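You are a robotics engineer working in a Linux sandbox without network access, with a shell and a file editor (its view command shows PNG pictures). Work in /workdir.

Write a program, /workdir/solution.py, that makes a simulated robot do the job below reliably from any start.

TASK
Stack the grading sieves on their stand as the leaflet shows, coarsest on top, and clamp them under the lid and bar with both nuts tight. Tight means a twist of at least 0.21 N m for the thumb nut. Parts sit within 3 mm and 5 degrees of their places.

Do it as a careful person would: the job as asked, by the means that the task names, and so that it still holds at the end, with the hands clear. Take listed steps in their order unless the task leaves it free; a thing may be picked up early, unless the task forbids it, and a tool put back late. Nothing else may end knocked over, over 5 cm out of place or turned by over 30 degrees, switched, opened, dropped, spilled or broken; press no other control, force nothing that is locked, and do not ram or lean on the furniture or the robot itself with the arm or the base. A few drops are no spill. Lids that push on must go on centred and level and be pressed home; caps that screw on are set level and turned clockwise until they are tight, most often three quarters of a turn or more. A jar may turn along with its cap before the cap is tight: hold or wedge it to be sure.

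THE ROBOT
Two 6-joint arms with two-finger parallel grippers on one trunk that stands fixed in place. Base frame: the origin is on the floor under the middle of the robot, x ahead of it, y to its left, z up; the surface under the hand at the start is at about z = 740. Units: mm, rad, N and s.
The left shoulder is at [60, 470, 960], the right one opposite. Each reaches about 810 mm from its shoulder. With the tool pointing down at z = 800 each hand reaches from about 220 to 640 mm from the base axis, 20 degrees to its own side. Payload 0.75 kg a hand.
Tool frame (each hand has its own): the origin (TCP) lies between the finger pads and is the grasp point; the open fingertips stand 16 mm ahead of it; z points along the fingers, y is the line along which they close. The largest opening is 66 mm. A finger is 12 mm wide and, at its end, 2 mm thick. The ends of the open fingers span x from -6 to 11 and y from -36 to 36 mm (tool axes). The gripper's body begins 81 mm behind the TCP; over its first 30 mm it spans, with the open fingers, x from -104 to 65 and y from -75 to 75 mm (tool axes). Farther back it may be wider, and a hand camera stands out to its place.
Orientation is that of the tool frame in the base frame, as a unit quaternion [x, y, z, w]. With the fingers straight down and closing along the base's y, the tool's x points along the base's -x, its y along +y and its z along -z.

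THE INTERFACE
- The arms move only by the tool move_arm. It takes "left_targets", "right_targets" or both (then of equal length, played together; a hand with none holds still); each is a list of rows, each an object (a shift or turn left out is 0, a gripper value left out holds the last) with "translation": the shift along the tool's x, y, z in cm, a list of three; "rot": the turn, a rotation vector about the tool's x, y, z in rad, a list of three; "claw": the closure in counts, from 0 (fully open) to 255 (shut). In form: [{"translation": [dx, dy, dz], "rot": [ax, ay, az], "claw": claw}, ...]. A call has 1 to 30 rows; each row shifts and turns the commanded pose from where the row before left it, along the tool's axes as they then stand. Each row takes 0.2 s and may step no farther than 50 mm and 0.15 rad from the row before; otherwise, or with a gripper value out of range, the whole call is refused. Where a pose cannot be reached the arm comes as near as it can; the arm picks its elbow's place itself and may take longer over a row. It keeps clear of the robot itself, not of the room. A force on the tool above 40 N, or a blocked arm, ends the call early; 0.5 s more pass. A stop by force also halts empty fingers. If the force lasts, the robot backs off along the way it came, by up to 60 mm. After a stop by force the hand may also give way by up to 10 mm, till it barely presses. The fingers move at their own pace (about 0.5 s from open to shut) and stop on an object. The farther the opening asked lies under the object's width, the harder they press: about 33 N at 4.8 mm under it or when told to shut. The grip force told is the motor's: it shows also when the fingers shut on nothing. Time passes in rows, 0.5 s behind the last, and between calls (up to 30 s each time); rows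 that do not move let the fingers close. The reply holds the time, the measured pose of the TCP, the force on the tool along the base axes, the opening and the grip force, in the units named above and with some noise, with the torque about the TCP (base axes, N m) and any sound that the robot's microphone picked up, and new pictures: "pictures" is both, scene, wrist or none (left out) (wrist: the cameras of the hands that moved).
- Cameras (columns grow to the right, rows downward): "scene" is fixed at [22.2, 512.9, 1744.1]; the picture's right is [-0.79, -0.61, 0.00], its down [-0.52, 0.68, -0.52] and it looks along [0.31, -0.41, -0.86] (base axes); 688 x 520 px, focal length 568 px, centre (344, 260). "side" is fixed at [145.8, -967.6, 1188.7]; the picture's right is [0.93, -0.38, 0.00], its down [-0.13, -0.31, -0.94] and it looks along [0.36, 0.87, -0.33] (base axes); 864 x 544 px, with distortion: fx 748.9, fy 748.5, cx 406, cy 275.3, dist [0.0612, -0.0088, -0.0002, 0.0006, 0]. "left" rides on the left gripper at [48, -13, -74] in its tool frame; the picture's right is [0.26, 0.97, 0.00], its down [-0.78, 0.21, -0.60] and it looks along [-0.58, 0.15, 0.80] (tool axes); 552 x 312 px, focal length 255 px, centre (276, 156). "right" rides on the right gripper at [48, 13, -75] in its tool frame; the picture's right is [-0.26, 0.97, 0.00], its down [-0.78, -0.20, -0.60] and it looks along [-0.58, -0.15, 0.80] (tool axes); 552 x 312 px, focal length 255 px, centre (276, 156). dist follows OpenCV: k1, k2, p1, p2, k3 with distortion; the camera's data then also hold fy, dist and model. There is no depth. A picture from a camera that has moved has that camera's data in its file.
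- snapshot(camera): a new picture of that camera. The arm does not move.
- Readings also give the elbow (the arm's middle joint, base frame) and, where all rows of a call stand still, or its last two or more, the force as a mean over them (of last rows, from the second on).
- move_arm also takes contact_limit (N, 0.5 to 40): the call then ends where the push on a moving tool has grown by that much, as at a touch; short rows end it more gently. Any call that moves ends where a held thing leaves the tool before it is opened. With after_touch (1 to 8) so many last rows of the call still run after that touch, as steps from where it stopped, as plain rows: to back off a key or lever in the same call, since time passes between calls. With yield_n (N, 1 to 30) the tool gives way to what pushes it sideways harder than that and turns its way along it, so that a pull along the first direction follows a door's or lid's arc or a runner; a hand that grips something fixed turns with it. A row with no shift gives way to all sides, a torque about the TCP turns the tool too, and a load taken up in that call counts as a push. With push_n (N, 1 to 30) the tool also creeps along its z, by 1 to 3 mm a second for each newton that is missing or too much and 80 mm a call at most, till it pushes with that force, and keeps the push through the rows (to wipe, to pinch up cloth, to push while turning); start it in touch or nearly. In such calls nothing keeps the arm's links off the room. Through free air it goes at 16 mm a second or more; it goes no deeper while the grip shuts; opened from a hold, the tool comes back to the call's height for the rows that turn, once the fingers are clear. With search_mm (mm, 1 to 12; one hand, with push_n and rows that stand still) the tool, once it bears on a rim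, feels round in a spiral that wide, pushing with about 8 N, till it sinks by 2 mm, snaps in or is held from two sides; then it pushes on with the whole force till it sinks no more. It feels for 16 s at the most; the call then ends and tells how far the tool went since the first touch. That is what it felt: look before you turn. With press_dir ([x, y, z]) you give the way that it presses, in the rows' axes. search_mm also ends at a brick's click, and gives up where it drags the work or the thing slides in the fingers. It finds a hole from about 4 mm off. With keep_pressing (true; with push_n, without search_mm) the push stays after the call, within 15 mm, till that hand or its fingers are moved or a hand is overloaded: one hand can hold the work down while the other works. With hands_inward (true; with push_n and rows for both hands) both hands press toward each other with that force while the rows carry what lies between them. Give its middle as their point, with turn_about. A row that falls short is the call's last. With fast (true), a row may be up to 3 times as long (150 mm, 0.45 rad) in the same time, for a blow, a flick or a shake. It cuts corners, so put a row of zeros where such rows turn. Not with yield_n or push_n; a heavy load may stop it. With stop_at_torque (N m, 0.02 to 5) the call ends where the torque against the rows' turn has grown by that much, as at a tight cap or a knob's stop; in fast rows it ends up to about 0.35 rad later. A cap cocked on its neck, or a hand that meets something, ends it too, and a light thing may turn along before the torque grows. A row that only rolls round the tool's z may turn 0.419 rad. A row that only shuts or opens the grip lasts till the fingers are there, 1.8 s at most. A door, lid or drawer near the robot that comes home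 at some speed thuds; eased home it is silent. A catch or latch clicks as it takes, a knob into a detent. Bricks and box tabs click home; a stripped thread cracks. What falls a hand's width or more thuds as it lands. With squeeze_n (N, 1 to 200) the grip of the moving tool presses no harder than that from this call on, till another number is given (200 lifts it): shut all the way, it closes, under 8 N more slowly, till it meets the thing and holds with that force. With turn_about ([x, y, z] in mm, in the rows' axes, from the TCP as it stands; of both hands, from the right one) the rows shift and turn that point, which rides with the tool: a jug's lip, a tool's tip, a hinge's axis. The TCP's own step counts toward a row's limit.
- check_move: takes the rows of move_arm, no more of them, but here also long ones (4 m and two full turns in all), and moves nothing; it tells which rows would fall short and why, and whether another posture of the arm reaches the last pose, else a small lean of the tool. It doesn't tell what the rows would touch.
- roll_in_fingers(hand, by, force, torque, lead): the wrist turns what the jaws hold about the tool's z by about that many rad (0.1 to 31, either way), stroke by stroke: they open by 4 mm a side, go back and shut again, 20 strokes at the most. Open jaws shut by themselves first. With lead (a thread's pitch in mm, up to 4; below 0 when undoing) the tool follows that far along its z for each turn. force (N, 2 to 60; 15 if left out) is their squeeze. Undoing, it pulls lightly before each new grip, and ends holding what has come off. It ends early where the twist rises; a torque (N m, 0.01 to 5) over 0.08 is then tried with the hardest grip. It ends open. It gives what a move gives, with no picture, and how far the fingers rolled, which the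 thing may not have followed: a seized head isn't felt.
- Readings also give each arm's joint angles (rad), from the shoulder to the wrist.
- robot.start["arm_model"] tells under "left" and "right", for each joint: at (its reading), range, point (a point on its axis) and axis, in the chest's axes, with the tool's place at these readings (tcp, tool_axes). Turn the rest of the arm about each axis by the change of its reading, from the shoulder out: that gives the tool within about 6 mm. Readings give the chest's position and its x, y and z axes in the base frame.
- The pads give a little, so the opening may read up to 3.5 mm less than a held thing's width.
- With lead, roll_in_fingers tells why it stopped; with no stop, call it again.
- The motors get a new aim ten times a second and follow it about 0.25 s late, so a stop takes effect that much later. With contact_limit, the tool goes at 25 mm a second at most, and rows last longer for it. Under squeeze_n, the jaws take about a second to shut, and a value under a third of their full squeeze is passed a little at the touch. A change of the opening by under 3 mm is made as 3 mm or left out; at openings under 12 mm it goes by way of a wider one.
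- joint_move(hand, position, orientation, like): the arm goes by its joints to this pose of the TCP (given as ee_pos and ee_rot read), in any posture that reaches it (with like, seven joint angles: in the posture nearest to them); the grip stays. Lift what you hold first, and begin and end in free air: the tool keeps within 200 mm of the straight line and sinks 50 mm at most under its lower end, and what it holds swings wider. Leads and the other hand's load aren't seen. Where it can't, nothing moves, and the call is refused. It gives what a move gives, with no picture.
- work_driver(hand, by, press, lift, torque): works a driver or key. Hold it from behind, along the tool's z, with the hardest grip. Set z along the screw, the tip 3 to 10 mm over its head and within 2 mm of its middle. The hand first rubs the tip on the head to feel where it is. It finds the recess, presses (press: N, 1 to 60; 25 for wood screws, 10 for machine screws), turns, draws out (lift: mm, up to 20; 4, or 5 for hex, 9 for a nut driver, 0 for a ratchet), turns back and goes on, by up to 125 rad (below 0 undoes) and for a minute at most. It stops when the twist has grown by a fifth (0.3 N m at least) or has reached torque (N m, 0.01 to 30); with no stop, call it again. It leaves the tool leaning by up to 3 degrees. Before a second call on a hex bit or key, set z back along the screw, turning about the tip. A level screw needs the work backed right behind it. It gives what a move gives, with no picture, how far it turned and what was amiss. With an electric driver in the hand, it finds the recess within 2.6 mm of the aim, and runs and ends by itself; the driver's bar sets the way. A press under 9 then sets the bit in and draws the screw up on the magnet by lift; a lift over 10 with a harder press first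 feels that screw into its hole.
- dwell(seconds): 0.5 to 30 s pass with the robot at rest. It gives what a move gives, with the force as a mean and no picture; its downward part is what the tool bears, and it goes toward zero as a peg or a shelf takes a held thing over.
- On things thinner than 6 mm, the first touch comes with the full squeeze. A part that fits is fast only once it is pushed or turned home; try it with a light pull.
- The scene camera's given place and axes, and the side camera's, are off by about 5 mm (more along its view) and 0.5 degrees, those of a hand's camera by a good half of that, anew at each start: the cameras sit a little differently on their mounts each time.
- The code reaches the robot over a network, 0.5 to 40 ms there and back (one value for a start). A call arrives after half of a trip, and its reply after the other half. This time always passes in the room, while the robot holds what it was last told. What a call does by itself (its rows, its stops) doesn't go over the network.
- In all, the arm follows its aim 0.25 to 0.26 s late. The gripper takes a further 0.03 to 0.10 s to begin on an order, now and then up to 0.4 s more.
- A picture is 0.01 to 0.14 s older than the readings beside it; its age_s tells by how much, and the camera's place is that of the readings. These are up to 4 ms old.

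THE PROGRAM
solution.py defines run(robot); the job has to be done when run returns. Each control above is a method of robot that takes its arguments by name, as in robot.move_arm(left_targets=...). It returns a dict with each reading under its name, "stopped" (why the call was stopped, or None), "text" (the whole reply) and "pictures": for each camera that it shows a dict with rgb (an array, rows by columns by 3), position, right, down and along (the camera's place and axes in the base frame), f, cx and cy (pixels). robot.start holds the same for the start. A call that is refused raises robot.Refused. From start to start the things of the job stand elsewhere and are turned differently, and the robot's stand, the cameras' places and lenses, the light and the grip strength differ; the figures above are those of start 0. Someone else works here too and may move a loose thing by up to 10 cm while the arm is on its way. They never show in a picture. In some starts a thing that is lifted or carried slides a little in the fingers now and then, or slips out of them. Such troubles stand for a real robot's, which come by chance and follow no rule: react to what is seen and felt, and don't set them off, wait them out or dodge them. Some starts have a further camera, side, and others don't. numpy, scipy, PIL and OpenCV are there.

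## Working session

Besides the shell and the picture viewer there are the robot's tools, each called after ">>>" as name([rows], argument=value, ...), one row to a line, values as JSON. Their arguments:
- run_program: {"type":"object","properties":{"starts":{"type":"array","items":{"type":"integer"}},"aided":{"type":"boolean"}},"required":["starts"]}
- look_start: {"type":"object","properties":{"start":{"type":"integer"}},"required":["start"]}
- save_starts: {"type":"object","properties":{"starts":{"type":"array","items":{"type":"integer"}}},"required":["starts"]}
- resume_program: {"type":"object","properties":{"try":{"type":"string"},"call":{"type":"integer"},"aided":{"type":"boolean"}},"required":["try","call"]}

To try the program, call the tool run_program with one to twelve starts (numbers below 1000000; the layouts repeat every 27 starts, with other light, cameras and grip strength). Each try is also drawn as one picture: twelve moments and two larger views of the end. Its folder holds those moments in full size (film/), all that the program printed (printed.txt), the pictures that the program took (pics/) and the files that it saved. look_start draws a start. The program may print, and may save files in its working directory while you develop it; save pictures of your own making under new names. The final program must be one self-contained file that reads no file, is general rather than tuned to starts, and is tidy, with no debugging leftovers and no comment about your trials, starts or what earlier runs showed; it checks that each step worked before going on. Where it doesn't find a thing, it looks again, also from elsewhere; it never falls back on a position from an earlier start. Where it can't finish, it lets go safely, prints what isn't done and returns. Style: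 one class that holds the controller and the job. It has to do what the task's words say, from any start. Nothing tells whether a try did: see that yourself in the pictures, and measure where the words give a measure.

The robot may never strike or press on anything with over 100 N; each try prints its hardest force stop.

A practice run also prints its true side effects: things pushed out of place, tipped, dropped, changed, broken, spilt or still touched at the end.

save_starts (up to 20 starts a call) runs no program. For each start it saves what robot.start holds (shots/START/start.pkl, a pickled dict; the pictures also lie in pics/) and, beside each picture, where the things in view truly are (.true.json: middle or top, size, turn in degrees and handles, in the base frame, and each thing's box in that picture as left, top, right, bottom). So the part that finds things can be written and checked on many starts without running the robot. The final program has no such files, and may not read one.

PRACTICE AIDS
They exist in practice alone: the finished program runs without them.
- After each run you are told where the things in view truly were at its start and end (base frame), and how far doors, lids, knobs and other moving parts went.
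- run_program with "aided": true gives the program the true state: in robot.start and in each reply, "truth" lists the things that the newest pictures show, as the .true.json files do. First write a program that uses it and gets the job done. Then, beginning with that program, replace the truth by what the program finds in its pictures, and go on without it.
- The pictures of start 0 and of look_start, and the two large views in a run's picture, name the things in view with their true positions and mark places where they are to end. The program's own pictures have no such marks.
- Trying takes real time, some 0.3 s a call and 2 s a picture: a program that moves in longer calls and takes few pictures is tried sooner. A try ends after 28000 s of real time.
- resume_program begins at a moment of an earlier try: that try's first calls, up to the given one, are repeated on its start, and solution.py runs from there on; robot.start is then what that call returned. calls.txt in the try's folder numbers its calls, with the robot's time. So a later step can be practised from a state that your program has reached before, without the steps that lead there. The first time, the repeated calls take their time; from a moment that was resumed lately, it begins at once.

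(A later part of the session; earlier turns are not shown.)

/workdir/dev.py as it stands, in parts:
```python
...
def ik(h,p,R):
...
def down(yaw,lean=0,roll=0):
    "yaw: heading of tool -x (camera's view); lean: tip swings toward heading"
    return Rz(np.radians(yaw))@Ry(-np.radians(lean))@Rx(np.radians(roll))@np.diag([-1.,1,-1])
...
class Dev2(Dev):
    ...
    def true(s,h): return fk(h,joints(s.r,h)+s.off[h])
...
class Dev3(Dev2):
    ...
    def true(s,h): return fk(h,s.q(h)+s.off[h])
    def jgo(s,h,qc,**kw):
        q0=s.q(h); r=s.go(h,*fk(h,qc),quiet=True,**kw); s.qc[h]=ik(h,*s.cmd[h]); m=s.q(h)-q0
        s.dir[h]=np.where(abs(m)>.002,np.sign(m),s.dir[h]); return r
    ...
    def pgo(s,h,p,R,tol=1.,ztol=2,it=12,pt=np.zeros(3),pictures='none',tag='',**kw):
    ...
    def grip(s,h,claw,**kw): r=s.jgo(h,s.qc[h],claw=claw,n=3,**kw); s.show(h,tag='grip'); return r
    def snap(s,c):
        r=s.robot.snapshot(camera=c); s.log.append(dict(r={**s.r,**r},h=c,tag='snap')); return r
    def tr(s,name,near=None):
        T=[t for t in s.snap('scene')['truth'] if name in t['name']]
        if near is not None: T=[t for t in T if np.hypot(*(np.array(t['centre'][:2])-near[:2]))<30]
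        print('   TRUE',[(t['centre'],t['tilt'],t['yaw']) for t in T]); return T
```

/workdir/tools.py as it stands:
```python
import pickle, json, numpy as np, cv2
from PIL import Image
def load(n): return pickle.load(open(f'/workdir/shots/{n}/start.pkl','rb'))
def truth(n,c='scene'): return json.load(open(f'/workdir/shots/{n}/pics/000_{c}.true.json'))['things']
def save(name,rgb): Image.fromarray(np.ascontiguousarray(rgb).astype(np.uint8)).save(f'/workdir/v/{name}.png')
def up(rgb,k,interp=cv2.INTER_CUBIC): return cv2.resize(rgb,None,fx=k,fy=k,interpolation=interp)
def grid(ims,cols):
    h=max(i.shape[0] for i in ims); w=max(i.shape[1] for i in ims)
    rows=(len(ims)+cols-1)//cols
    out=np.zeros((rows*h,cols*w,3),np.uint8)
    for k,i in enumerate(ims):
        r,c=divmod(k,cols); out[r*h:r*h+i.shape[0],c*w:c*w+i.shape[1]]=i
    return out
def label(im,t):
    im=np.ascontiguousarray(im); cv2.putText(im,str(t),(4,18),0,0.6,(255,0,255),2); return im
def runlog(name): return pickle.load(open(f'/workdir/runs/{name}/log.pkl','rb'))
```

```bash
cd /workdir; sed -n 4,32p runs/008_start9/printed.txt | cut -c1-150; tail -14 runs/008_start9/calls.txt | tr '\n' ';'; python3 -c "
from tools import *
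L=runlog('008_start9')
I=[(i,e) for i,e in enumerate(L) if e['h'] in('left','right') and e['r'].get('pictures')]
ims={i:label(e['r']['pictures'][e['h']]['rgb'].copy(),i) for i,e in I if e['h'] in e['r']['pictures']}
print(list(ims))
K=list(ims)
save('a',grid([ims[k] for k in [K[3],K[4],K[6],K[7],K[16],K[17],69,71,79,80,103,104]],3))
"
```

```text
 it4 12 l [321.  -55.7 768.9] t 13.6 err [ 0.  -0.7  0.9] [ 0.  -0.1 -0.9] F [-0.8, 1.6, -3.1] [0.19, 0.0, -0.05] w 50.0 0.1  
grip 13 l [322.2 -55.9 769.6] t 14.9 F [1.2, -1.0, -0.2] [0.18, 0.03, -0.03] w 25.3 26.4  
 it0 15 l [318.2 -43.8 832. ] t 16.7 err [ -2.8   1.2 -18. ] [ 1.6  0.4 -0.2] F [6.9, -12.6, -5.9] [-0.24, -0.03, -0.02] w 25.3 25.6  
   TRUE [([317.0, -43.0, 823.0], 2, -93.0)]
 it0 17 l [ 352.2  198.1 1006.3] t 19.3 err [ 2.2 -1.9 -3.7] [0.6 0.6 0.3] F [8.6, -7.1, -0.7] [-0.01, -0.22, 0.0] w 25.3 26.3  
 r [ 380.  -60. 1000.] t 21.6 err [-2.2 -3.9  2.2] [-0.03  0.38 -0.36] F [-5.4, -7.1, -1.8] [-0.23, 0.08, -0.02] w 66.0 0.1  
 it1 21 l [ 519.1  235.9 1009.4] t 24.8 err [ 1.  -0.2 -0.6] [-0.4 -0.   0.2] F [-1.1, 0.2, -0.5] [0.19, 0.16, -0.07] w 25.3 25.8  
   TRUE [([518.0, 237.0, 999.0], 0, -112.0)]
 it2 27 l [518.  235.5 988.1] t 27.9 err [-0.1 -0.6  1.1] [-0.1  0.6 -0. ] F [-9.3, 3.8, -4.7] [-0.15, -0.14, -0.02] w 25.3 26.0  
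   TRUE [([517.0, 236.0, 977.0], 1, -112.0)]
 it0 31 l [520.6 235.4 982.6] t 29.8 err [ 2.5 -0.7  2.6] [-0.  -0.1  0. ] F [7.2, -2.2, 3.5] [-0.11, 0.23, -0.05] w 25.3 25.9  
   TRUE [([519.0, 236.0, 972.0], 2, -113.0)]
 it0 35 l [518.3 236.1 966.7] t 31.9 err [ 0.2 -0.  -6.3] [ 0.3  0.2 -0.6] F [15.2, -6.6, 2.1] [0.0, 0.15, -0.12] w 25.3 26.3  
   TRUE [([517.0, 237.0, 956.0], 4, -113.0)]
 it0 39 l [518.2 236.1 963.6] t 33.4 err [ 0.1  0.  -2.4] [ 0.2  0.  -0.4] F [18.1, -8.4, -0.1] [0.2, 0.05, -0.2] w 25.3 25.5  
   TRUE [([517.0, 237.0, 953.0], 4, -113.0)]
 it0 43 l [518.  236.  959.7] t 35.1 err [-0.1 -0.1  0.7] [-0.2 -0.3 -0. ] F [16.0, -7.6, 0.5] [0.26, 0.07, -0.2] w 25.3 26.0  
   TRUE [([517.0, 237.0, 949.0], 2, -113.0)]
 it0 47 l [517.9 236.  959.5] t 36.8 err [-0.2 -0.1  5.5] [-0.3 -0.4  0.2] F [12.5, -5.5, 1.9] [0.2, 0.07, -0.2] w 25.3 25.5  
   TRUE [([517.0, 237.0, 949.0], 2, -113.0)]
grip 50 l [516.6 236.1 957.3] t 38.2 F [7.1, -2.0, 0.1] [0.09, -0.03, -0.05] w 40.5 0.0  
 it0 52 l [ 517.8  235.7 1020.8] t 39.8 err [-0.3 -0.4  0.8] [-0.1  0.  -0.2] F [-14.7, 5.6, -5.4] [-0.09, -0.14, 0.0] w 40.5 0.0  
   TRUE [([517.0, 236.0, 946.0], 0, -113.0)]
 it0 55 l [431.3 417.8 996.3] t 42.6 err [ 1.3 -2.2 -3.7] [-0.6  0.9 -0.3] F [10.9, -1.3, 1.7] [-0.09, 0.14, 0.01] w 55.4 0.0  
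 it1 58 l [459.8 458.8 806.9] t 46.0 err [-0.2 -0.2 -1.1] [ 0.6 -0.1 -0.5] F [1.4, 0.1, 3.9] [-0.06, 0.21, 0.1] w 55.4 0.1  
 it1 61 l [460.1 458.6 768.5] t 48.4 err [ 0.1 -0.4  0.5] [ 0.5 -0.1 -0. ] F [0.2, 0.4, 3.6] [-0.05, 0.18, 0.08] w 55.4 0.0  
grip 62 l [460.1 458.9 768.1] t 49.7 F [0.3, 0.1, 2.0] [-0.07, -0.01, 0.07] w 29.9 25.8  
 it0 64 l [ 450.7  430.3 1011.2] t 52.8 err [ 0.7  0.3 -8.8] [-0.3  1.5 -0.1] F [-0.2, 0.7, -5.4] [0.07, -0.2, 0.0] w 29.9 26.5  
   TRUE [([450.0, 431.0, 999.0], 2, -119.0), ([331.0, 484.0, 756.0], 0, -90.0)]
104 75.3 s snapshot;105 75.3 s snapshot;106 107.1 s roll_in_fingers;107 107.1 s snapshot;108 107.1 s snapshot;109 107.2 s snapshot;110 172.8 s roll_in_fingers;111 172.8 s snapshot;112 172.9 s snapshot;113 172.9 s snapshot;114 220.3 s roll_in_fingers;115 220.3 s snapshot;116 220.3 s snapshot;117 220.3 s snapshot;[6, 12, 13, 15, 21, 22, 27, 28, 31, 32, 35, 36, 39, 40, 43, 44, 47, 48, 52, 54, 58, 61, 62, 64, 69, 71, 79, 80, 83, 84, 87, 88, 91, 92, 95, 96, 99, 100, 103, 104, 106, 107, 109, 110, 112, 113]
```

View /workdir/v/a.png

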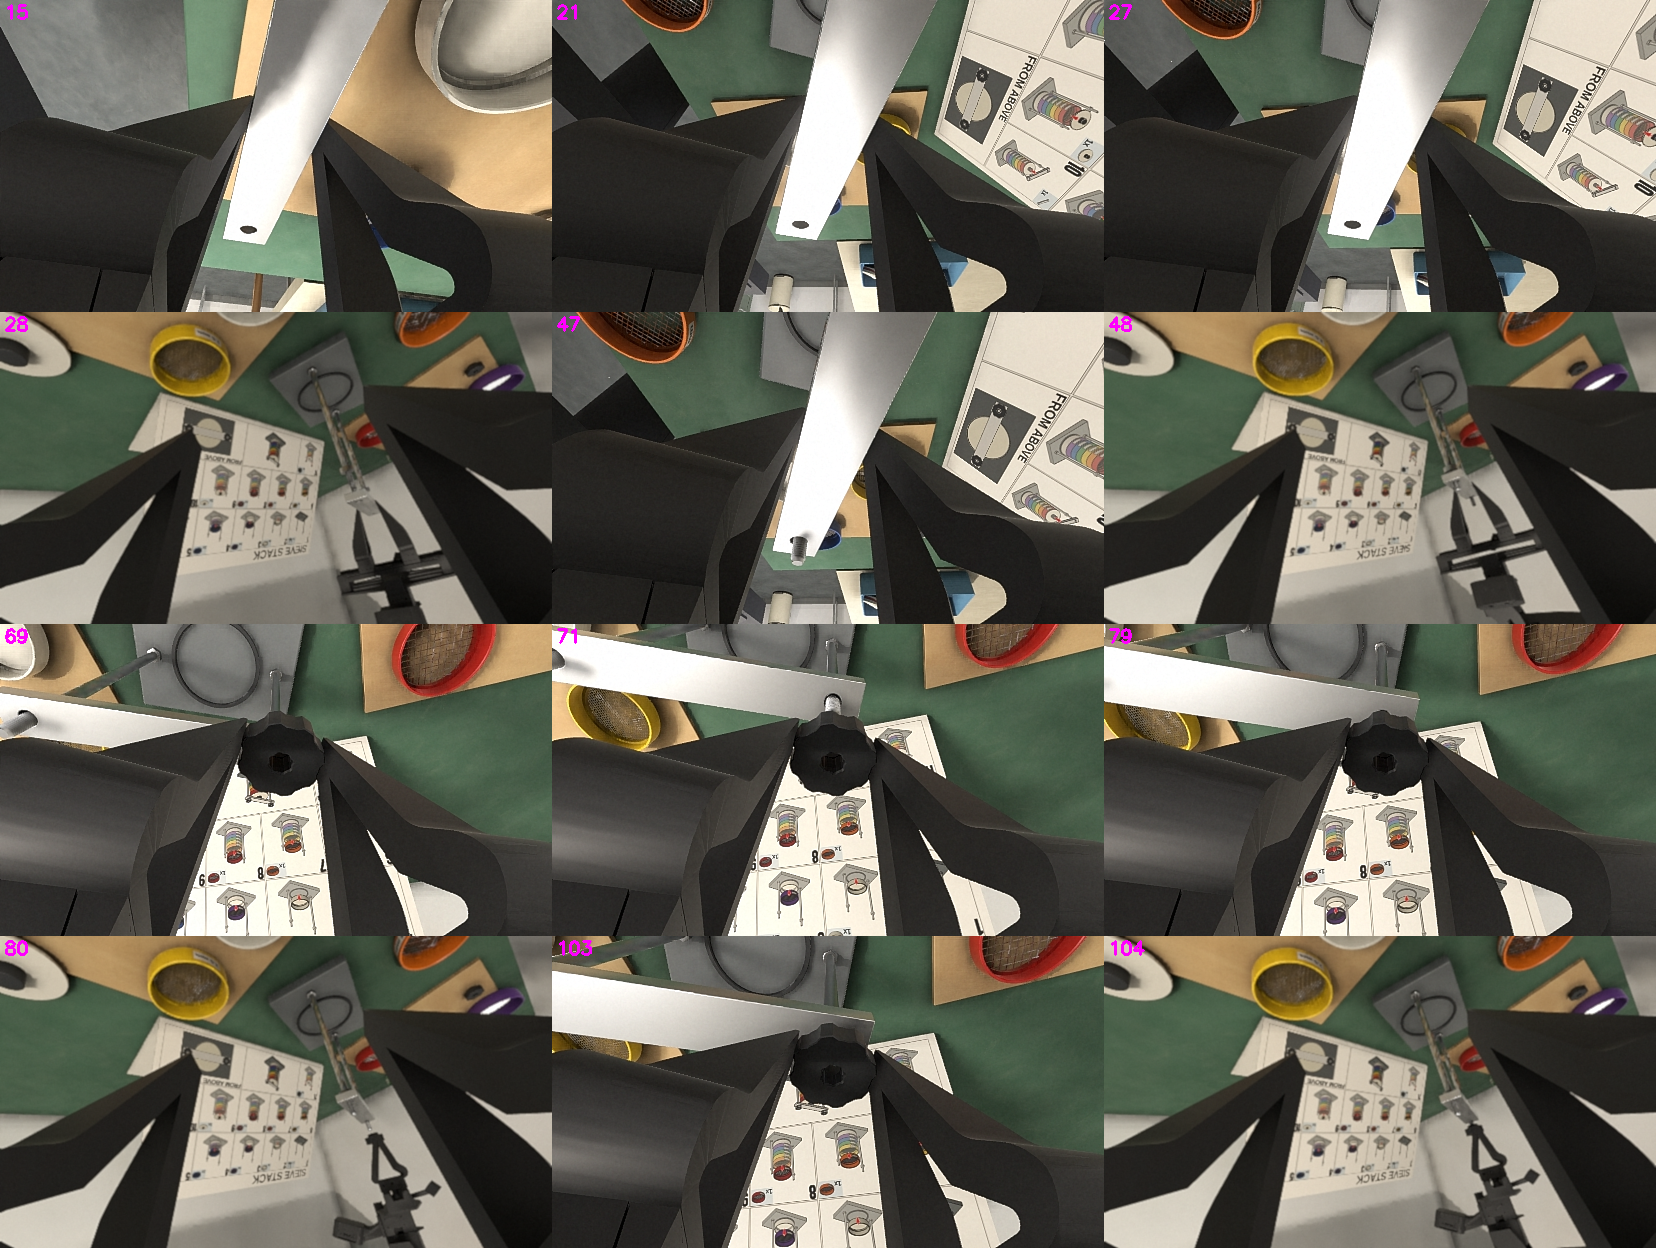

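```bash
cd /workdir
cat > solution.py <<'E'
import sys; sys.path.insert(0,'/workdir')
from dev import *
def run(robot):
    d=Dev3(robot); L='left'; d.off[L]=np.radians([-0.62,-0.23,0.56,1.99,-0.94,2.4])
    lg=pickle.load(open('/workdir/runs/008_start9/log.pkl','rb')); d.cmd[L]=lg[99]['cmd']; d.qc[L]=ik(L,*d.cmd[L])
    P=np.array([546.1,302.5,740])
    d.grip(L,90)
    def roll(a,**k):
        q=d.qc[L].copy(); q[5]=a; return d.jgo(L,q,**k)
    z=977
    roll(1.5)
    for k in range(9):
        roll(2.8)
        R=d.true(L)[1]; yaw=np.degrees(np.arctan2(-R[1,0],-R[0,0])); d.pgo(L,[*P[:2],z],down(yaw),tol=1,ztol=1.5); d.grip(L,255)
        stop=False
        for a in np.arange(2.1,-2.9,-.7):
            r=roll(a,stop_at_torque=0.25); print('  ',a.round(1),d.true(L)[0].round(1),r['left_ft_force'],r['left_moment'],r['left_width'],r['stopped'] or '',r.get('sound',''))
            if r['stopped']: stop=True;break
        T=d.tr('nut',P); z=T[0]['centre'][2]+11
        if stop: break
        d.grip(L,90)
    print(r['text'])
    q0=d.qc[L][5]
    for k in range(1,14):
        r=roll(q0-.02*k,still=3); print(k,d.q(L)[5].round(3),r['left_moment'],r['left_width'],r['stopped'] or '',r.get('sound',''),[t['yaw'] for t in r['truth'] if 'nut' in t['name']] if 'truth' in r else '')
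    d.tr('nut',P); d.snap('left'); d.save()
E
sed -n 99,103p runs/008_start9/calls.txt; python3 -c "
from tools import *
L=runlog('008_start9'); print([(i,L[i]['r']['t']) for i in range(97,103)])"
```

```text
99 73.3 s move_arm
100 73.3 s snapshot
101 73.4 s snapshot
102 74.5 s move_arm
103 75.2 s move_arm
[(97, 71.4), (98, 72.6), (99, 73.3), (100, 73.3), (101, 73.3), (102, 74.5)]
```

```bash
cd /workdir; ls; cat solution.py; cat dev.py
```

```text
__pycache__
cal9.pkl
cal9b.pkl
dev.py
fit0.py
pics
runs
shots
solution.py
start0
t1.py
t2.py
t3.py
t4.py
tools.py
v
import sys; sys.path.insert(0,'/workdir')
from dev import *
def run(robot):
    d=Dev3(robot); L='left'; d.off[L]=np.radians([-0.62,-0.23,0.56,1.99,-0.94,2.4])
    lg=pickle.load(open('/workdir/runs/008_start9/log.pkl','rb')); d.cmd[L]=lg[99]['cmd']; d.qc[L]=ik(L,*d.cmd[L])
    P=np.array([546.1,302.5,740])
    d.grip(L,90)
    def roll(a,**k):
        q=d.qc[L].copy(); q[5]=a; return d.jgo(L,q,**k)
    z=977
    roll(1.5)
    for k in range(9):
        roll(2.8)
        R=d.true(L)[1]; yaw=np.degrees(np.arctan2(-R[1,0],-R[0,0])); d.pgo(L,[*P[:2],z],down(yaw),tol=1,ztol=1.5); d.grip(L,255)
        stop=False
        for a in np.arange(2.1,-2.9,-.7):
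            r=roll(a,stop_at_torque=0.25); print('  ',a.round(1),d.true(L)[0].round(1),r['left_ft_force'],r['left_moment'],r['left_width'],r['stopped'] or '',r.get('sound',''))
            if r['stopped']: stop=True;break
        T=d.tr('nut',P); z=T[0]['centre'][2]+11
        if stop: break
        d.grip(L,90)
    print(r['text'])
    q0=d.qc[L][5]
    for k in range(1,14):
        r=roll(q0-.02*k,still=3); print(k,d.q(L)[5].round(3),r['left_moment'],r['left_width'],r['stopped'] or '',r.get('sound',''),[t['yaw'] for t in r['truth'] if 'nut' in t['name']] if 'truth' in r else '')
    d.tr('nut',P); d.snap('left'); d.save()
import pickle, numpy as np
from scipy.spatial.transform import Rotation as Ro
np.set_printoptions(suppress=True,precision=2,linewidth=200)
SH={'left':np.array([60,470,960.]),'right':np.array([60,-470,960.])}; SG={'left':-1,'right':1}
def Rz(a): c,s=np.cos(a),np.sin(a); return np.array([[c,-s,0],[s,c,0],[0,0,1.]])
def Ry(a): c,s=np.cos(a),np.sin(a); return np.array([[c,0,s],[0,1,0],[-s,0,c]])
def Rx(a): c,s=np.cos(a),np.sin(a); return np.array([[1,0,0],[0,c,-s],[0,s,c]])
def rv2R(v): return Ro.from_rotvec(v).as_matrix()
def R2rv(R): return Ro.from_matrix(R).as_rotvec()
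LO=np.array([-3.054,-1.815,0.035,-3.054,-1.8326,-3.054]); HI=np.array([3.054,1.2217,3.1067,3.054,2.199,3.054])
L3=199.7
def fk(h,q,full=False):
    s=SG[h]; R0=Rz(s*q[0]); R1=R0@Ry(q[1]); e=SH[h]+R1@[60,0,300]; R2=R1@Ry(q[2]); w=e+R2@[0,0,300]
    R3=R2@Rz(s*q[3]); R4=R3@Ry(q[4]); R5=R4@Rz(s*q[5]); p=w+R5@[0,0,L3]
    if full: return p,R5,[SH[h],SH[h],e,w,w,w],[s*R0[:,2],R1[:,1],R2[:,1],s*R3[:,2],R4[:,1],s*R5[:,2]]
    return p,R5
def ik(h,p,R):
    s=SG[h]; w=np.array(p)-R[:,2]*L3-SH[h]; a=np.arctan2(w[1],w[0]); r=np.hypot(w[0],w[1]); d=np.hypot(r,w[2]); L1=np.hypot(60,300); off=np.arctan2(60,300)
    c=(d*d-L1*L1-300**2)/(2*L1*300)
    if abs(c)>1: return None
    b=np.arccos(c); u=np.arctan2(r,w[2])-np.arctan2(300*np.sin(b),L1+300*np.cos(b))
    q1=u-off; q2=b+off
    M=(Rz(a)@Ry(q1+q2)).T@R
    q4=np.arccos(np.clip(M[2,2],-1,1)); q3=np.arctan2(M[1,2],M[0,2]); q5=np.arctan2(M[2,1],-M[2,0])
    return np.array([s*a,q1,q2,s*q3,q4,s*q5])
def ok(q): return q is not None and (q>LO).all() and (q<HI).all()
def down(yaw,lean=0,roll=0):
    "yaw: heading of tool -x (camera's view); lean: tip swings toward heading"
    return Rz(np.radians(yaw))@Ry(-np.radians(lean))@Rx(np.radians(roll))@np.diag([-1.,1,-1])
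def pose(r,h): return np.array(r[h+'_ee_pos']),Ro.from_quat(r[h+'_ee_rot']).as_matrix()
def joints(r,h): return np.array(r[h+'_joint angles'])[[0,1,3,4,5,6]]
class Dev:
    def __init__(s,robot):
        s.robot=robot; s.r=robot.start; s.log=[dict(r=robot.start,h=None,tag='start')]
        s.cmd={h:pose(s.r,h) for h in SH}
    def rows(s,h,p,R,step=30,claw=None,n=None):
        p0,R0=s.cmd[h]; rv=R2rv(R0.T@R)
        n=n or int(max(1,np.ceil(np.linalg.norm(p-p0)/step),np.ceil(np.linalg.norm(rv)/0.14)))
        rows=[];Rk=R0
        for k in range(n):
            row={'translation':list(Rk.T@(p-p0)/n/10),'rot':list(rv/n)}
            if claw is not None: row['claw']=claw
            rows.append(row); Rk=Rk@rv2R(rv/n)
        return rows
    def go(s,h,p,R=None,step=30,claw=None,tag='',n=None,still=0,quiet=False,**kw):
        p=np.array(p,float); R=s.cmd[h][1] if R is None else R
        q=ik(h,p,R)
        if not ok(q): print('UNREACHABLE',h,p,q); return None
        rows=s.rows(h,p,R,step,claw,n)+[{}]*still
        rows=[r or {'translation':[0,0,0]} for r in rows]
        r=s.robot.move_arm(**{h+'_targets':rows},**kw); s.r=r
        s.cmd[h]=(p,R); pm,Rm=pose(r,h)
        if not quiet: print(tag,h[0],p,'t',r['t'],'err',pm-p,np.degrees(R2rv(Rm@R.T)),'F',r[h+'_ft_force'],r[h+'_moment'],'w',r[h+'_width'],r[h+'_grip_force'],r['stopped'] or '',r.get('sound',''))
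        s.log.append(dict(r=r,h=h,tag=tag,cmd=(p,R),qc=q))
        if r['stopped']: s.cmd[h]=(pm,Rm)
        return r
    def save(s): pickle.dump(s.log,open('log.pkl','wb'))
class Dev2(Dev):
    "true-pose moves with known joint offsets"
    off={'left':np.zeros(6),'right':np.zeros(6)}
    def true(s,h): return fk(h,joints(s.r,h)+s.off[h])
    def tgo(s,h,p,R,fix=0,**kw):
        qt=ik(h,np.array(p,float),R)
        if not ok(qt): print('UNREACH',p,qt); return
        q=qt-s.off[h]; kw2=dict(kw); kw2['quiet']=True
        r=s.go(h,*fk(h,q),**kw2); qc=q.copy()
        for k in range(fix):
            if r['stopped']: break
            qc+=q-joints(r,h); r=s.go(h,*fk(h,qc),**kw2)
        pt,Rt=s.true(h)
        print(kw.get('tag',''),len(s.log)-1,h[0],np.array(p),'t',r['t'],'err',(pt-p).round(1),np.degrees(R2rv(Rt@R.T)).round(1),'F',r[h+'_ft_force'],r[h+'_moment'],'w',r[h+'_width'],r[h+'_grip_force'],r['stopped'] or '',r.get('sound',''))
        return r
PLAY=np.array([3,12,8,6,4,5])/1000
def jac(h,q,pt=None):
    p,R,P,A=fk(h,q,True); pt=p if pt is None else pt
    return np.array([np.r_[np.cross(a,pt-c),a] for c,a in zip(P,A)]).T
class Dev3(Dev2):
    def __init__(s,robot):
        super().__init__(robot); s.qc={h:ik(h,*s.cmd[h]) for h in SH}; s.dir={h:np.zeros(6) for h in SH}
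    def q(s,h): return ik(h,*pose(s.r,h))
    def true(s,h): return fk(h,s.q(h)+s.off[h])
    def jgo(s,h,qc,**kw):
        q0=s.q(h); r=s.go(h,*fk(h,qc),quiet=True,**kw); s.qc[h]=ik(h,*s.cmd[h]); m=s.q(h)-q0
        s.dir[h]=np.where(abs(m)>.002,np.sign(m),s.dir[h]); return r
    def show(s,h,p=None,R=None,tag=''):
        r=s.r; pt,Rt=s.true(h)
        print(tag,len(s.log)-1,h[0],pt.round(1),'t',r['t'],*(['err',(pt-p).round(1),np.degrees(R2rv(Rt@R.T)).round(1)] if p is not None else []),'F',r[h+'_ft_force'],r[h+'_moment'],'w',r[h+'_width'],r[h+'_grip_force'],r['stopped'] or '',r.get('sound',''))
    def pgo(s,h,p,R,tol=1.,ztol=2,it=12,pt=np.zeros(3),pictures='none',tag='',**kw):
        p=np.array(p,float); qt=ik(h,p,R)
        if not ok(qt): raise Exception(f'UNREACH {p} {qt}')
        qt=qt-s.off[h]; r=s.jgo(h,qt+(s.qc[h]-s.q(h))*(1 if abs(qt-s.q(h)).max()<.05 else 0),**kw); n=0
        edge=s.dir[h].copy()
        for n in range(it):
            if r['stopped']: break
            p1,R1=s.true(h); e=np.r_[p+R@pt-p1-R1@pt,R2rv(R@R1.T)]
            if np.hypot(*e[:2])<tol and abs(e[2])<ztol and abs(e[3:]).max()<.025: break
            J=jac(h,s.q(h),p1+R1@pt); Wt=np.array([1/tol,1/tol,1/ztol,60,60,60]); A=J*Wt[:,None]
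            best=None
            for m in range(1,64):
                ix=[j for j in range(6) if m>>j&1]; x=np.zeros(6); x[ix]=np.linalg.lstsq(A[:,ix],e*Wt,rcond=None)[0]
                c=((A@x-e*Wt)**2).sum()+((A[:,ix]*np.array([2,3,3,3,3,2])[ix]/1000)**2).sum()
                if best is None or c<best[0]: best=c,x
            x=best[1]; sg=np.sign(x); qc=s.qc[h]+x+np.where((sg!=0)&(sg!=edge),(sg-edge)*PLAY*.7,0); edge=np.where(sg!=0,sg,edge)
            r=s.jgo(h,qc)
        if pictures!='none': s.jgo(h,s.qc[h],pictures=pictures)
        s.show(h,p,R,f'{tag} it{n}'); return s.r
    def grip(s,h,claw,**kw): r=s.jgo(h,s.qc[h],claw=claw,n=3,**kw); s.show(h,tag='grip'); return r
    def snap(s,c):
        r=s.robot.snapshot(camera=c); s.log.append(dict(r={**s.r,**r},h=c,tag='snap')); return r
    def tr(s,name,near=None):
        T=[t for t in s.snap('scene')['truth'] if name in t['name']]
        if near is not None: T=[t for t in T if np.hypot(*(np.array(t['centre'][:2])-near[:2]))<30]
        print('   TRUE',[(t['centre'],t['tilt'],t['yaw']) for t in T]); return T
```

```bash
cd /workdir; cat tools.py; cat fit0.py; cat t3.py; ls runs runs/008_start9; tail -5 runs/008_start9/calls.txt
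```

```text
import pickle, json, numpy as np, cv2
from PIL import Image
def load(n): return pickle.load(open(f'/workdir/shots/{n}/start.pkl','rb'))
def truth(n,c='scene'): return json.load(open(f'/workdir/shots/{n}/pics/000_{c}.true.json'))['things']
def save(name,rgb): Image.fromarray(np.ascontiguousarray(rgb).astype(np.uint8)).save(f'/workdir/v/{name}.png')
def up(rgb,k,interp=cv2.INTER_CUBIC): return cv2.resize(rgb,None,fx=k,fy=k,interpolation=interp)
def grid(ims,cols):
    h=max(i.shape[0] for i in ims); w=max(i.shape[1] for i in ims)
    rows=(len(ims)+cols-1)//cols
    out=np.zeros((rows*h,cols*w,3),np.uint8)
    for k,i in enumerate(ims):
        r,c=divmod(k,cols); out[r*h:r*h+i.shape[0],c*w:c*w+i.shape[1]]=i
    return out
def label(im,t):
    im=np.ascontiguousarray(im); cv2.putText(im,str(t),(4,18),0,0.6,(255,0,255),2); return im
def runlog(name): return pickle.load(open(f'/workdir/runs/{name}/log.pkl','rb'))
from dev import *
from tools import *
import cv2
from scipy.ndimage import map_coordinates
class View:
    def __init__(s,pic):
        s.rgb=pic['rgb']; s.f=pic['f']; s.c=np.array([pic['cx'],pic['cy']])-0.5
        R=np.array([pic['right'],pic['down'],pic['along']]).T; u,_,vt=np.linalg.svd(R); s.R=u@vt; s.p=np.array(pic['position'],float)
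        s.img=cv2.GaussianBlur(s.rgb.astype(np.float32),(0,0),0.7); s.free=np.ones(s.rgb.shape[:2],bool)
    def proj(s,X,p=None,R=None):
        p=s.p if p is None else p; R=s.R if R is None else R
        Y=(X-p)@R; z=np.maximum(Y[...,2:],1); return Y[...,:2]/z*s.f+s.c
    def sample(s,uv,img=None):
        img=s.img if img is None else img
        sh=uv.shape[:-1]; m=uv.reshape(-1,2).astype(np.float32); n=len(m); k=(n+999)//1000; m=np.resize(m,(k*1000,2)).reshape(k,1000,2)
        o=cv2.remap(img,m[...,0],m[...,1],cv2.INTER_LINEAR,borderMode=cv2.BORDER_REPLICATE)
        return o.reshape(k*1000,-1)[:n].reshape(*sh,-1)
    def inside(s,uv,m=2):
        h,w=s.free.shape; o=(uv[:,0]>m)&(uv[:,0]<w-1-m)&(uv[:,1]>m)&(uv[:,1]<h-1-m)
        i=np.clip(np.round(uv).astype(int),0,[w-1,h-1]); return o&s.free[i[:,1],i[:,0]]
def circle(r,z,n=72,c=(0,0)):
    a=np.arange(n)*2*np.pi/n; return np.c_[c[0]+r*np.cos(a),c[1]+r*np.sin(a),np.full(n,z)],np.c_[-np.sin(a),np.cos(a),0*a]
def seg(a,b,step=6):
    a=np.array(a,float);b=np.array(b,float);n=max(2,int(np.linalg.norm(b-a)/step)); t=(np.arange(n)+.5)/n
    return a+t[:,None]*(b-a),np.tile((b-a)/np.linalg.norm(b-a),(n,1))
def cat(L): return np.vstack([l[0] for l in L]),np.vstack([l[1] for l in L])
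def sel(e,m): return e[0][m],e[1][m]
def facing(e,eye,c=(0,0)):
    n=e[0][:,:2]-c; return np.einsum('ij,ij->i',n,eye[:2]-e[0][:,:2])>0
def cyl(r,z0,z1,eye,c=(0,0),n=72):
    t=circle(r,z1,n,c); b=circle(r,z0,n,c); return cat([sel(t,~facing(t,eye,c)),sel(b,facing(b,eye,c))])
def rod(r,z0,z1,eye,c):
    d=eye[:2]-c; d/=np.linalg.norm(d); n=np.array([-d[1],d[0]])*r
    return cat([seg([*(c+k*n),z0],[*(c+k*n),z1],8) for k in (1,-1)])
def rect(a,b,z):
    C=[(a,b,z),(-a,b,z),(-a,-b,z),(a,-b,z)]; return cat([seg(C[i],C[(i+1)%4]) for i in range(4)])
def box(a,b,z0,z1,eye):
    C=np.array([(a,b),(-a,b),(-a,-b),(a,-b)],float); L=[]
    for i in range(4):
        p,q=C[i],C[(i+1)%4]; n=np.array([q[1]-p[1],p[0]-q[0]]); z=z0 if n@(eye[:2]-p)>0 else z1
        L.append(seg([*p,z],[*q,z]))
    return cat(L)
def fingerfree(rgb):
    g=cv2.GaussianBlur(rgb,(0,0),1.5).astype(int); return g
def measure(v,uv,nrm,w,thr=3):
    t=np.arange(-w-1,w+1.01,0.5); P=v.sample(uv[:,None]+t[None,:,None]*nrm[:,None]); g=np.linalg.norm(P[:,2:]-P[:,:-2],axis=2); t=t[1:-1]
    sc=np.sqrt(g[:,1:-1])*np.exp(-0.5*(t[1:-1]/(w*0.9))**2)*((g[:,1:-1]>=g[:,2:])&(g[:,1:-1]>=g[:,:-2]))
    k=sc.argmax(1)+1; i=np.arange(len(k)); a,b,c=g[i,k-1],g[i,k],g[i,k+1]
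    d=t[k]+0.25*(a-c)/np.minimum(a-2*b+c,-1e-6)
    return d,(b>thr)&(sc.max(1)>0)
def draw(v,X,k=3,col=(255,0,255),im=None,**kw):
    im=up(v.rgb,k) if im is None else im
    for u in (v.proj(X,**kw)+.5)*k-.5:
        if abs(u).max()<5000: cv2.circle(im,tuple(int(round(a)) for a in u),1,col,-1)
    return im
G=dict(r=49,z0=4,z1=29,bt=16,ro=50,ri=46,rz=20,px=70,pr=4,ba=95,bb=65)
def model(name,eye,G=G):
    if 'sieve stand'==name:
        ro=circle(G['ro'],G['rz']); ri=circle(G['ri'],G['rz'])
        return cat([rect(G['ba'],G['bb'],G['bt']),sel(ro,~facing(ro,eye)),sel(ri,facing(ri,eye))]+[rod(G['pr'],30,195,eye,np.array([k*G['px'],0.])) for k in (1,-1)])
    if name in('grading sieve','catch pan'): return cyl(G['r'],G['z0'],G['z1'],eye)
    if name=='parts board': return rect(150,165,8)
def things(n):
    T={}
    for c in ['scene','side','left','right']:
        for t in truth(n,c): T[(t['name'],tuple(t['centre']))]=t
    return [dict(name=t['name'],p=np.array([*t['centre'][:2],t['foot_top_z'][0]]),R=Rz(np.radians(t['yaw']))) for t in T.values() if not t['tilt'] and model(t['name'],np.array([0,0,500.])) is not None]
def world(W,eye,G=G):
    L=[]
    for o in W:
        X,T=model(o['name'],o['R'].T@(eye-o['p']),G); L.append((X@o['R'].T+o['p'],T@o['R'].T))
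    return cat(L)
def normals(v,X,T,**k):
    uv=v.proj(X,**k); d=v.proj(X+T*.2,**k)-uv; d/=np.linalg.norm(d,axis=1)[:,None]+1e-9; return uv,np.c_[d[:,1],-d[:,0]]
def coarse(v,X,T,span=7):
    g=cv2.GaussianBlur(v.rgb.astype(np.float32),(0,0),2); gx=cv2.Sobel(g,-1,1,0)/8; gy=cv2.Sobel(g,-1,0,1)/8
    J=np.dstack([(gx*gx).sum(2),(gx*gy).sum(2),(gy*gy).sum(2)]); J=J/(J[...,:1]+J[...,2:]+12)*v.free[...,None]; J=J.astype(np.float32)
    m=((X-v.p)@v.R[:,2]>30)&v.inside(v.proj(X),-30); X,T=X[m],T[m]; uv,n=normals(v,X,T); N=np.c_[n[:,0]**2,2*n[:,0]*n[:,1],n[:,1]**2]
    def sc(e):
        u=v.proj(X,R=v.R@rv2R(e)); return ((v.sample(u,J)*N).sum(1)-0.25)[v.inside(u)].sum()
    a=np.radians(np.arange(-span,span+.1,.7)); C=[(x,y,z) for x in a for y in a for z in np.radians([-4,-2,0,2,4])]
    e=max(C,key=sc); v.R=v.R@rv2R(e)
def fitcam(v,W,ws=(8,8,5,5,3,3,2,2,2)):
    for w in ws:
        X,T=world(W,v.p); m=((X-v.p)@v.R[:,2]>30)&v.inside(v.proj(X)); X,T=X[m],T[m]; uv,n=normals(v,X,T); d,o=measure(v,uv,n,w); X,uv,n,d=X[o],uv[o],n[o],d[o]
        J=np.array([((v.proj(X,v.p+e[:3],rv2R(e[3:]/200)@v.R)-uv)*n).sum(1) for e in np.eye(6)*.05]).T/.05; x=np.zeros(6)
        for it in range(6):
            r=d-J@x; wt=1/(1+(r/(w*.2))**2)**2; H=J.T@(J*wt[:,None])+np.eye(6)*1e-3; x=np.linalg.solve(H,J.T@(wt*d))
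        v.p=v.p+x[:3]; v.R=rv2R(x[3:]/200)@v.R
    return (abs(r)<.6).sum(),m.sum(),np.sqrt(np.diag(np.linalg.inv(H)))*.4
from fit0 import *
L=runlog('004_start9'); out,_=pickle.load(open('cal9b.pkl','rb')); h='left'
I=[i for i in out if out[i][2][2].max()<.8]; print(len(I),len(out))
A=[];B=[];names=[]
for i in I:
    r=L[i]['r']; q=joints(r,h); v=View(r['pictures'][h]); p,R=pose(r,h)
    pt,Rt,_=out[i]; _,_,P,Ax=fk(h,q,True)
    # joint errors that explain the pose
    J=np.array([np.r_[np.cross(a,v.p-c),a*200] for c,a in zip(P,Ax)]).T; e=np.r_[pt-v.p,R2rv(Rt@v.R.T)*200]
    M=np.r_[R,np.zeros((3,3))]
    A.append(np.c_[J,M]);B.append(e)
x=np.linalg.lstsq(np.vstack(A),np.concatenate(B),rcond=None)[0]; print(np.degrees(x[:6]),x[6:],(np.array(B)-np.array(A)@x).std(0))
for i,a,b in zip(I,A,B):
    q=joints(L[i]['r'],h); q0=joints(L[i-1]['r'],h)
    print(i,q,np.sign(q-q0).astype(int),np.degrees(np.linalg.solve(a[:,:6],b-a[:,6:]@x[6:])))
runs:
003_start0
004_start9
005_start9
006_start16
007_start9
008_start9

runs/008_start9:
calls.txt
film
film.png
log.pkl
pics
printed.txt
solution.py
113 172.9 s snapshot
114 220.3 s roll_in_fingers
115 220.3 s snapshot
116 220.3 s snapshot
117 220.3 s snapshot
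```

>>> resume_program(try="008_start9", call=99, aided=true)

```text
start 9: the program crashed; ended at 129 s after 57 calls; force stops 0; side effects: sieve nut0 is still touched; picture: runs/009_start9/film.png
truly, at the start (base frame, mm): sieve stand middle [518.0, 236.0, 854.0], turned 67.0 degrees; catch pan middle [424.0, 8.0, 762.0], turned -93.0 degrees; grading sieve middle [322.0, 594.0, 762.0], turned 77.0 degrees; grading sieve middle [428.0, -162.0, 762.0], turned 28.0 degrees; grading sieve middle [594.0, 719.0, 761.0], turned 62.0 degrees; grading sieve middle [559.0, 1.0, 762.0], turned -93.0 degrees; grading sieve middle [328.0, 258.0, 754.0], turned -135.0 degrees; grading sieve middle [563.0, 492.0, 762.0], turned -90.0 degrees; sieve lid middle [633.0, -172.0, 758.0], turned 179.0 degrees; clamp bar middle [321.0, -55.0, 760.0], turned -93.0 degrees; thumb nut middle [460.0, 459.0, 756.0], turned -119.0 degrees; thumb nut middle [331.0, 484.0, 756.0], turned -90.0 degrees; parts board middle [455.0, -62.0, 747.0], turned -93.0 degrees
truly, at the end (base frame, mm): sieve stand middle [518.0, 236.0, 854.0], turned 67.0 degrees; catch pan middle [424.0, 8.0, 762.0], turned -93.0 degrees; grading sieve middle [322.0, 594.0, 762.0], turned 77.0 degrees; grading sieve middle [428.0, -162.0, 762.0], turned 28.0 degrees; grading sieve middle [594.0, 719.0, 761.0], turned 62.0 degrees; grading sieve middle [559.0, 1.0, 762.0], turned -93.0 degrees; grading sieve middle [328.0, 258.0, 754.0], turned -135.0 degrees; grading sieve middle [563.0, 492.0, 762.0], turned -90.0 degrees; sieve lid middle [633.0, -172.0, 758.0], turned 179.0 degrees; clamp bar middle [517.0, 237.0, 946.0], turned -113.0 degrees; thumb nut middle [546.0, 303.0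, 965.0], turned -81.0 degrees; thumb nut middle [331.0, 484.0, 756.0], turned -90.0 degrees; parts board middle [455.0, -62.0, 747.0], turned -93.0 degrees; leaflet middle [754.0, 198.0, 873.0], turned -92.0 degrees; parts board middle [463.0, 559.0, 744.0], turned -90.0 degrees
.16, -0.01] w 42.5 0.0  
grip 21 l [545.8 301.3 975.8] t 102.0 F [-3.8, 1.0, -0.3] [-0.26, -0.2, -0.05] w 30.8 26.1  
   2.1 [545.8 301.3 975.8] [-0.1, -0.8, -0.3] [-0.29, -0.04, 0.07] 30.8  
   1.4 [545.8 301.3 975.9] [-6.6, 2.8, 0.0] [-0.31, -0.18, 0.05] 30.8  
   0.7 [545.8 301.2 975.7] [5.1, -1.8, 4.0] [-0.34, 0.11, 0.0] 30.8  
   0.0 [545.7 301.2 975.8] [1.1, -0.1, 1.0] [-0.4, -0.12, 0.04] 30.8  
   -0.7 [545.7 301.2 975.8] [2.6, 0.7, 0.8] [-0.39, -0.07, 0.01] 30.8  
   -1.4 [545.8 301.2 975.5] [12.7, -4.2, 7.7] [-0.29, 0.3, 0.0] 30.8  
   -2.1 [545.7 301.2 975.6] [7.2, -1.7, 4.1] [-0.33, 0.1, 0.02] 30.8  
   -2.8 [545.7 301.1 975.6] [5.8, -0.4, 3.1] [-0.38, 0.02, 0.05] 30.8  
   TRUE [([546.0, 303.0, 965.0], 0, -81.0)]
grip 31 l [544.  296.2 975.3] t 109.2 F [5.2, -1.3, 2.8] [-0.06, 0.06, -0.04] w 42.8 0.1  
 it11 45 l [542.2 301.9 976. ] t 119.5 err [-3.9 -0.6 -0. ] [-0. -1.  1.] F [10.7, -4.4, 1.9] [0.04, 0.0, -0.04] w 42.8 0.1  
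grip 46 l [542.1 302.2 975.9] t 120.8 F [2.2, -0.3, -0.8] [-0.04, -0.22, -0.05] w 30.8 25.9  
   2.1 [542.1 302.3 975.9] [11.2, -3.3, 1.7] [0.04, 0.14, 0.04] 30.8  
   1.4 [542.1 302.2 975.9] [3.5, -0.5, -0.6] [0.03, -0.02, -0.01] 30.8  
   0.7 [542.1 302.3 975.9] [8.1, -0.8, 0.7] [-0.02, 0.14, -0.03] 30.8  
   0.0 [542.1 302.3 976.1] [12.4, -3.6, 4.2] [0.01, 0.24, 0.0] 30.8  
   -0.7 [542.  302.2 976. ] [14.0, -4.4, 4.7] [-0.3, 0.26, 0.01] 30.8  
   -1.4 [542.  302.2 976. ] [14.8, -3.9, 4.4] [-0.1, 0.21, -0.02] 30.8  
   -2.1 [542.  302.2 976. ] [15.1, -3.8, 5.9] [-0.13, 0.26, 0.07] 30.8  
   -2.8 [542.  302.1 976. ] [12.0, -1.9, 4.7] [-0.26, 0.26, -0.02] 30.8  
   TRUE [([546.0, 303.0, 965.0], 0, -81.0)]
grip 56 l [539.5 297.  974.8] t 128.2 F [11.7, -3.7, 1.6] [0.02, 0.17, 0.03] w 42.8 0.4  
UNREACHABLE left [545.42 304.2  977.  ] [ 0.34  0.58  0.99 -0.03  1.58 -3.08]
Traceback (most recent call last):
  File "solution.py", line 14, in run
    R=d.true(L)[1]; yaw=np.degrees(np.arctan2(-R[1,0],-R[0,0])); d.pgo(L,[*P[:2],z],down(yaw),tol=1,ztol=1.5); d.grip(L,255)
                                                                 ~~~~~^^^^^^^^^^^^^^^^^^^^^^^^^^^^^^^^^^^^^^^
  File "/workdir/dev.py", line 94, in pgo
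    if r['stopped']: break
       ~^^^^^^^^^^^
TypeError: 'NoneType' object is not subscriptable
```

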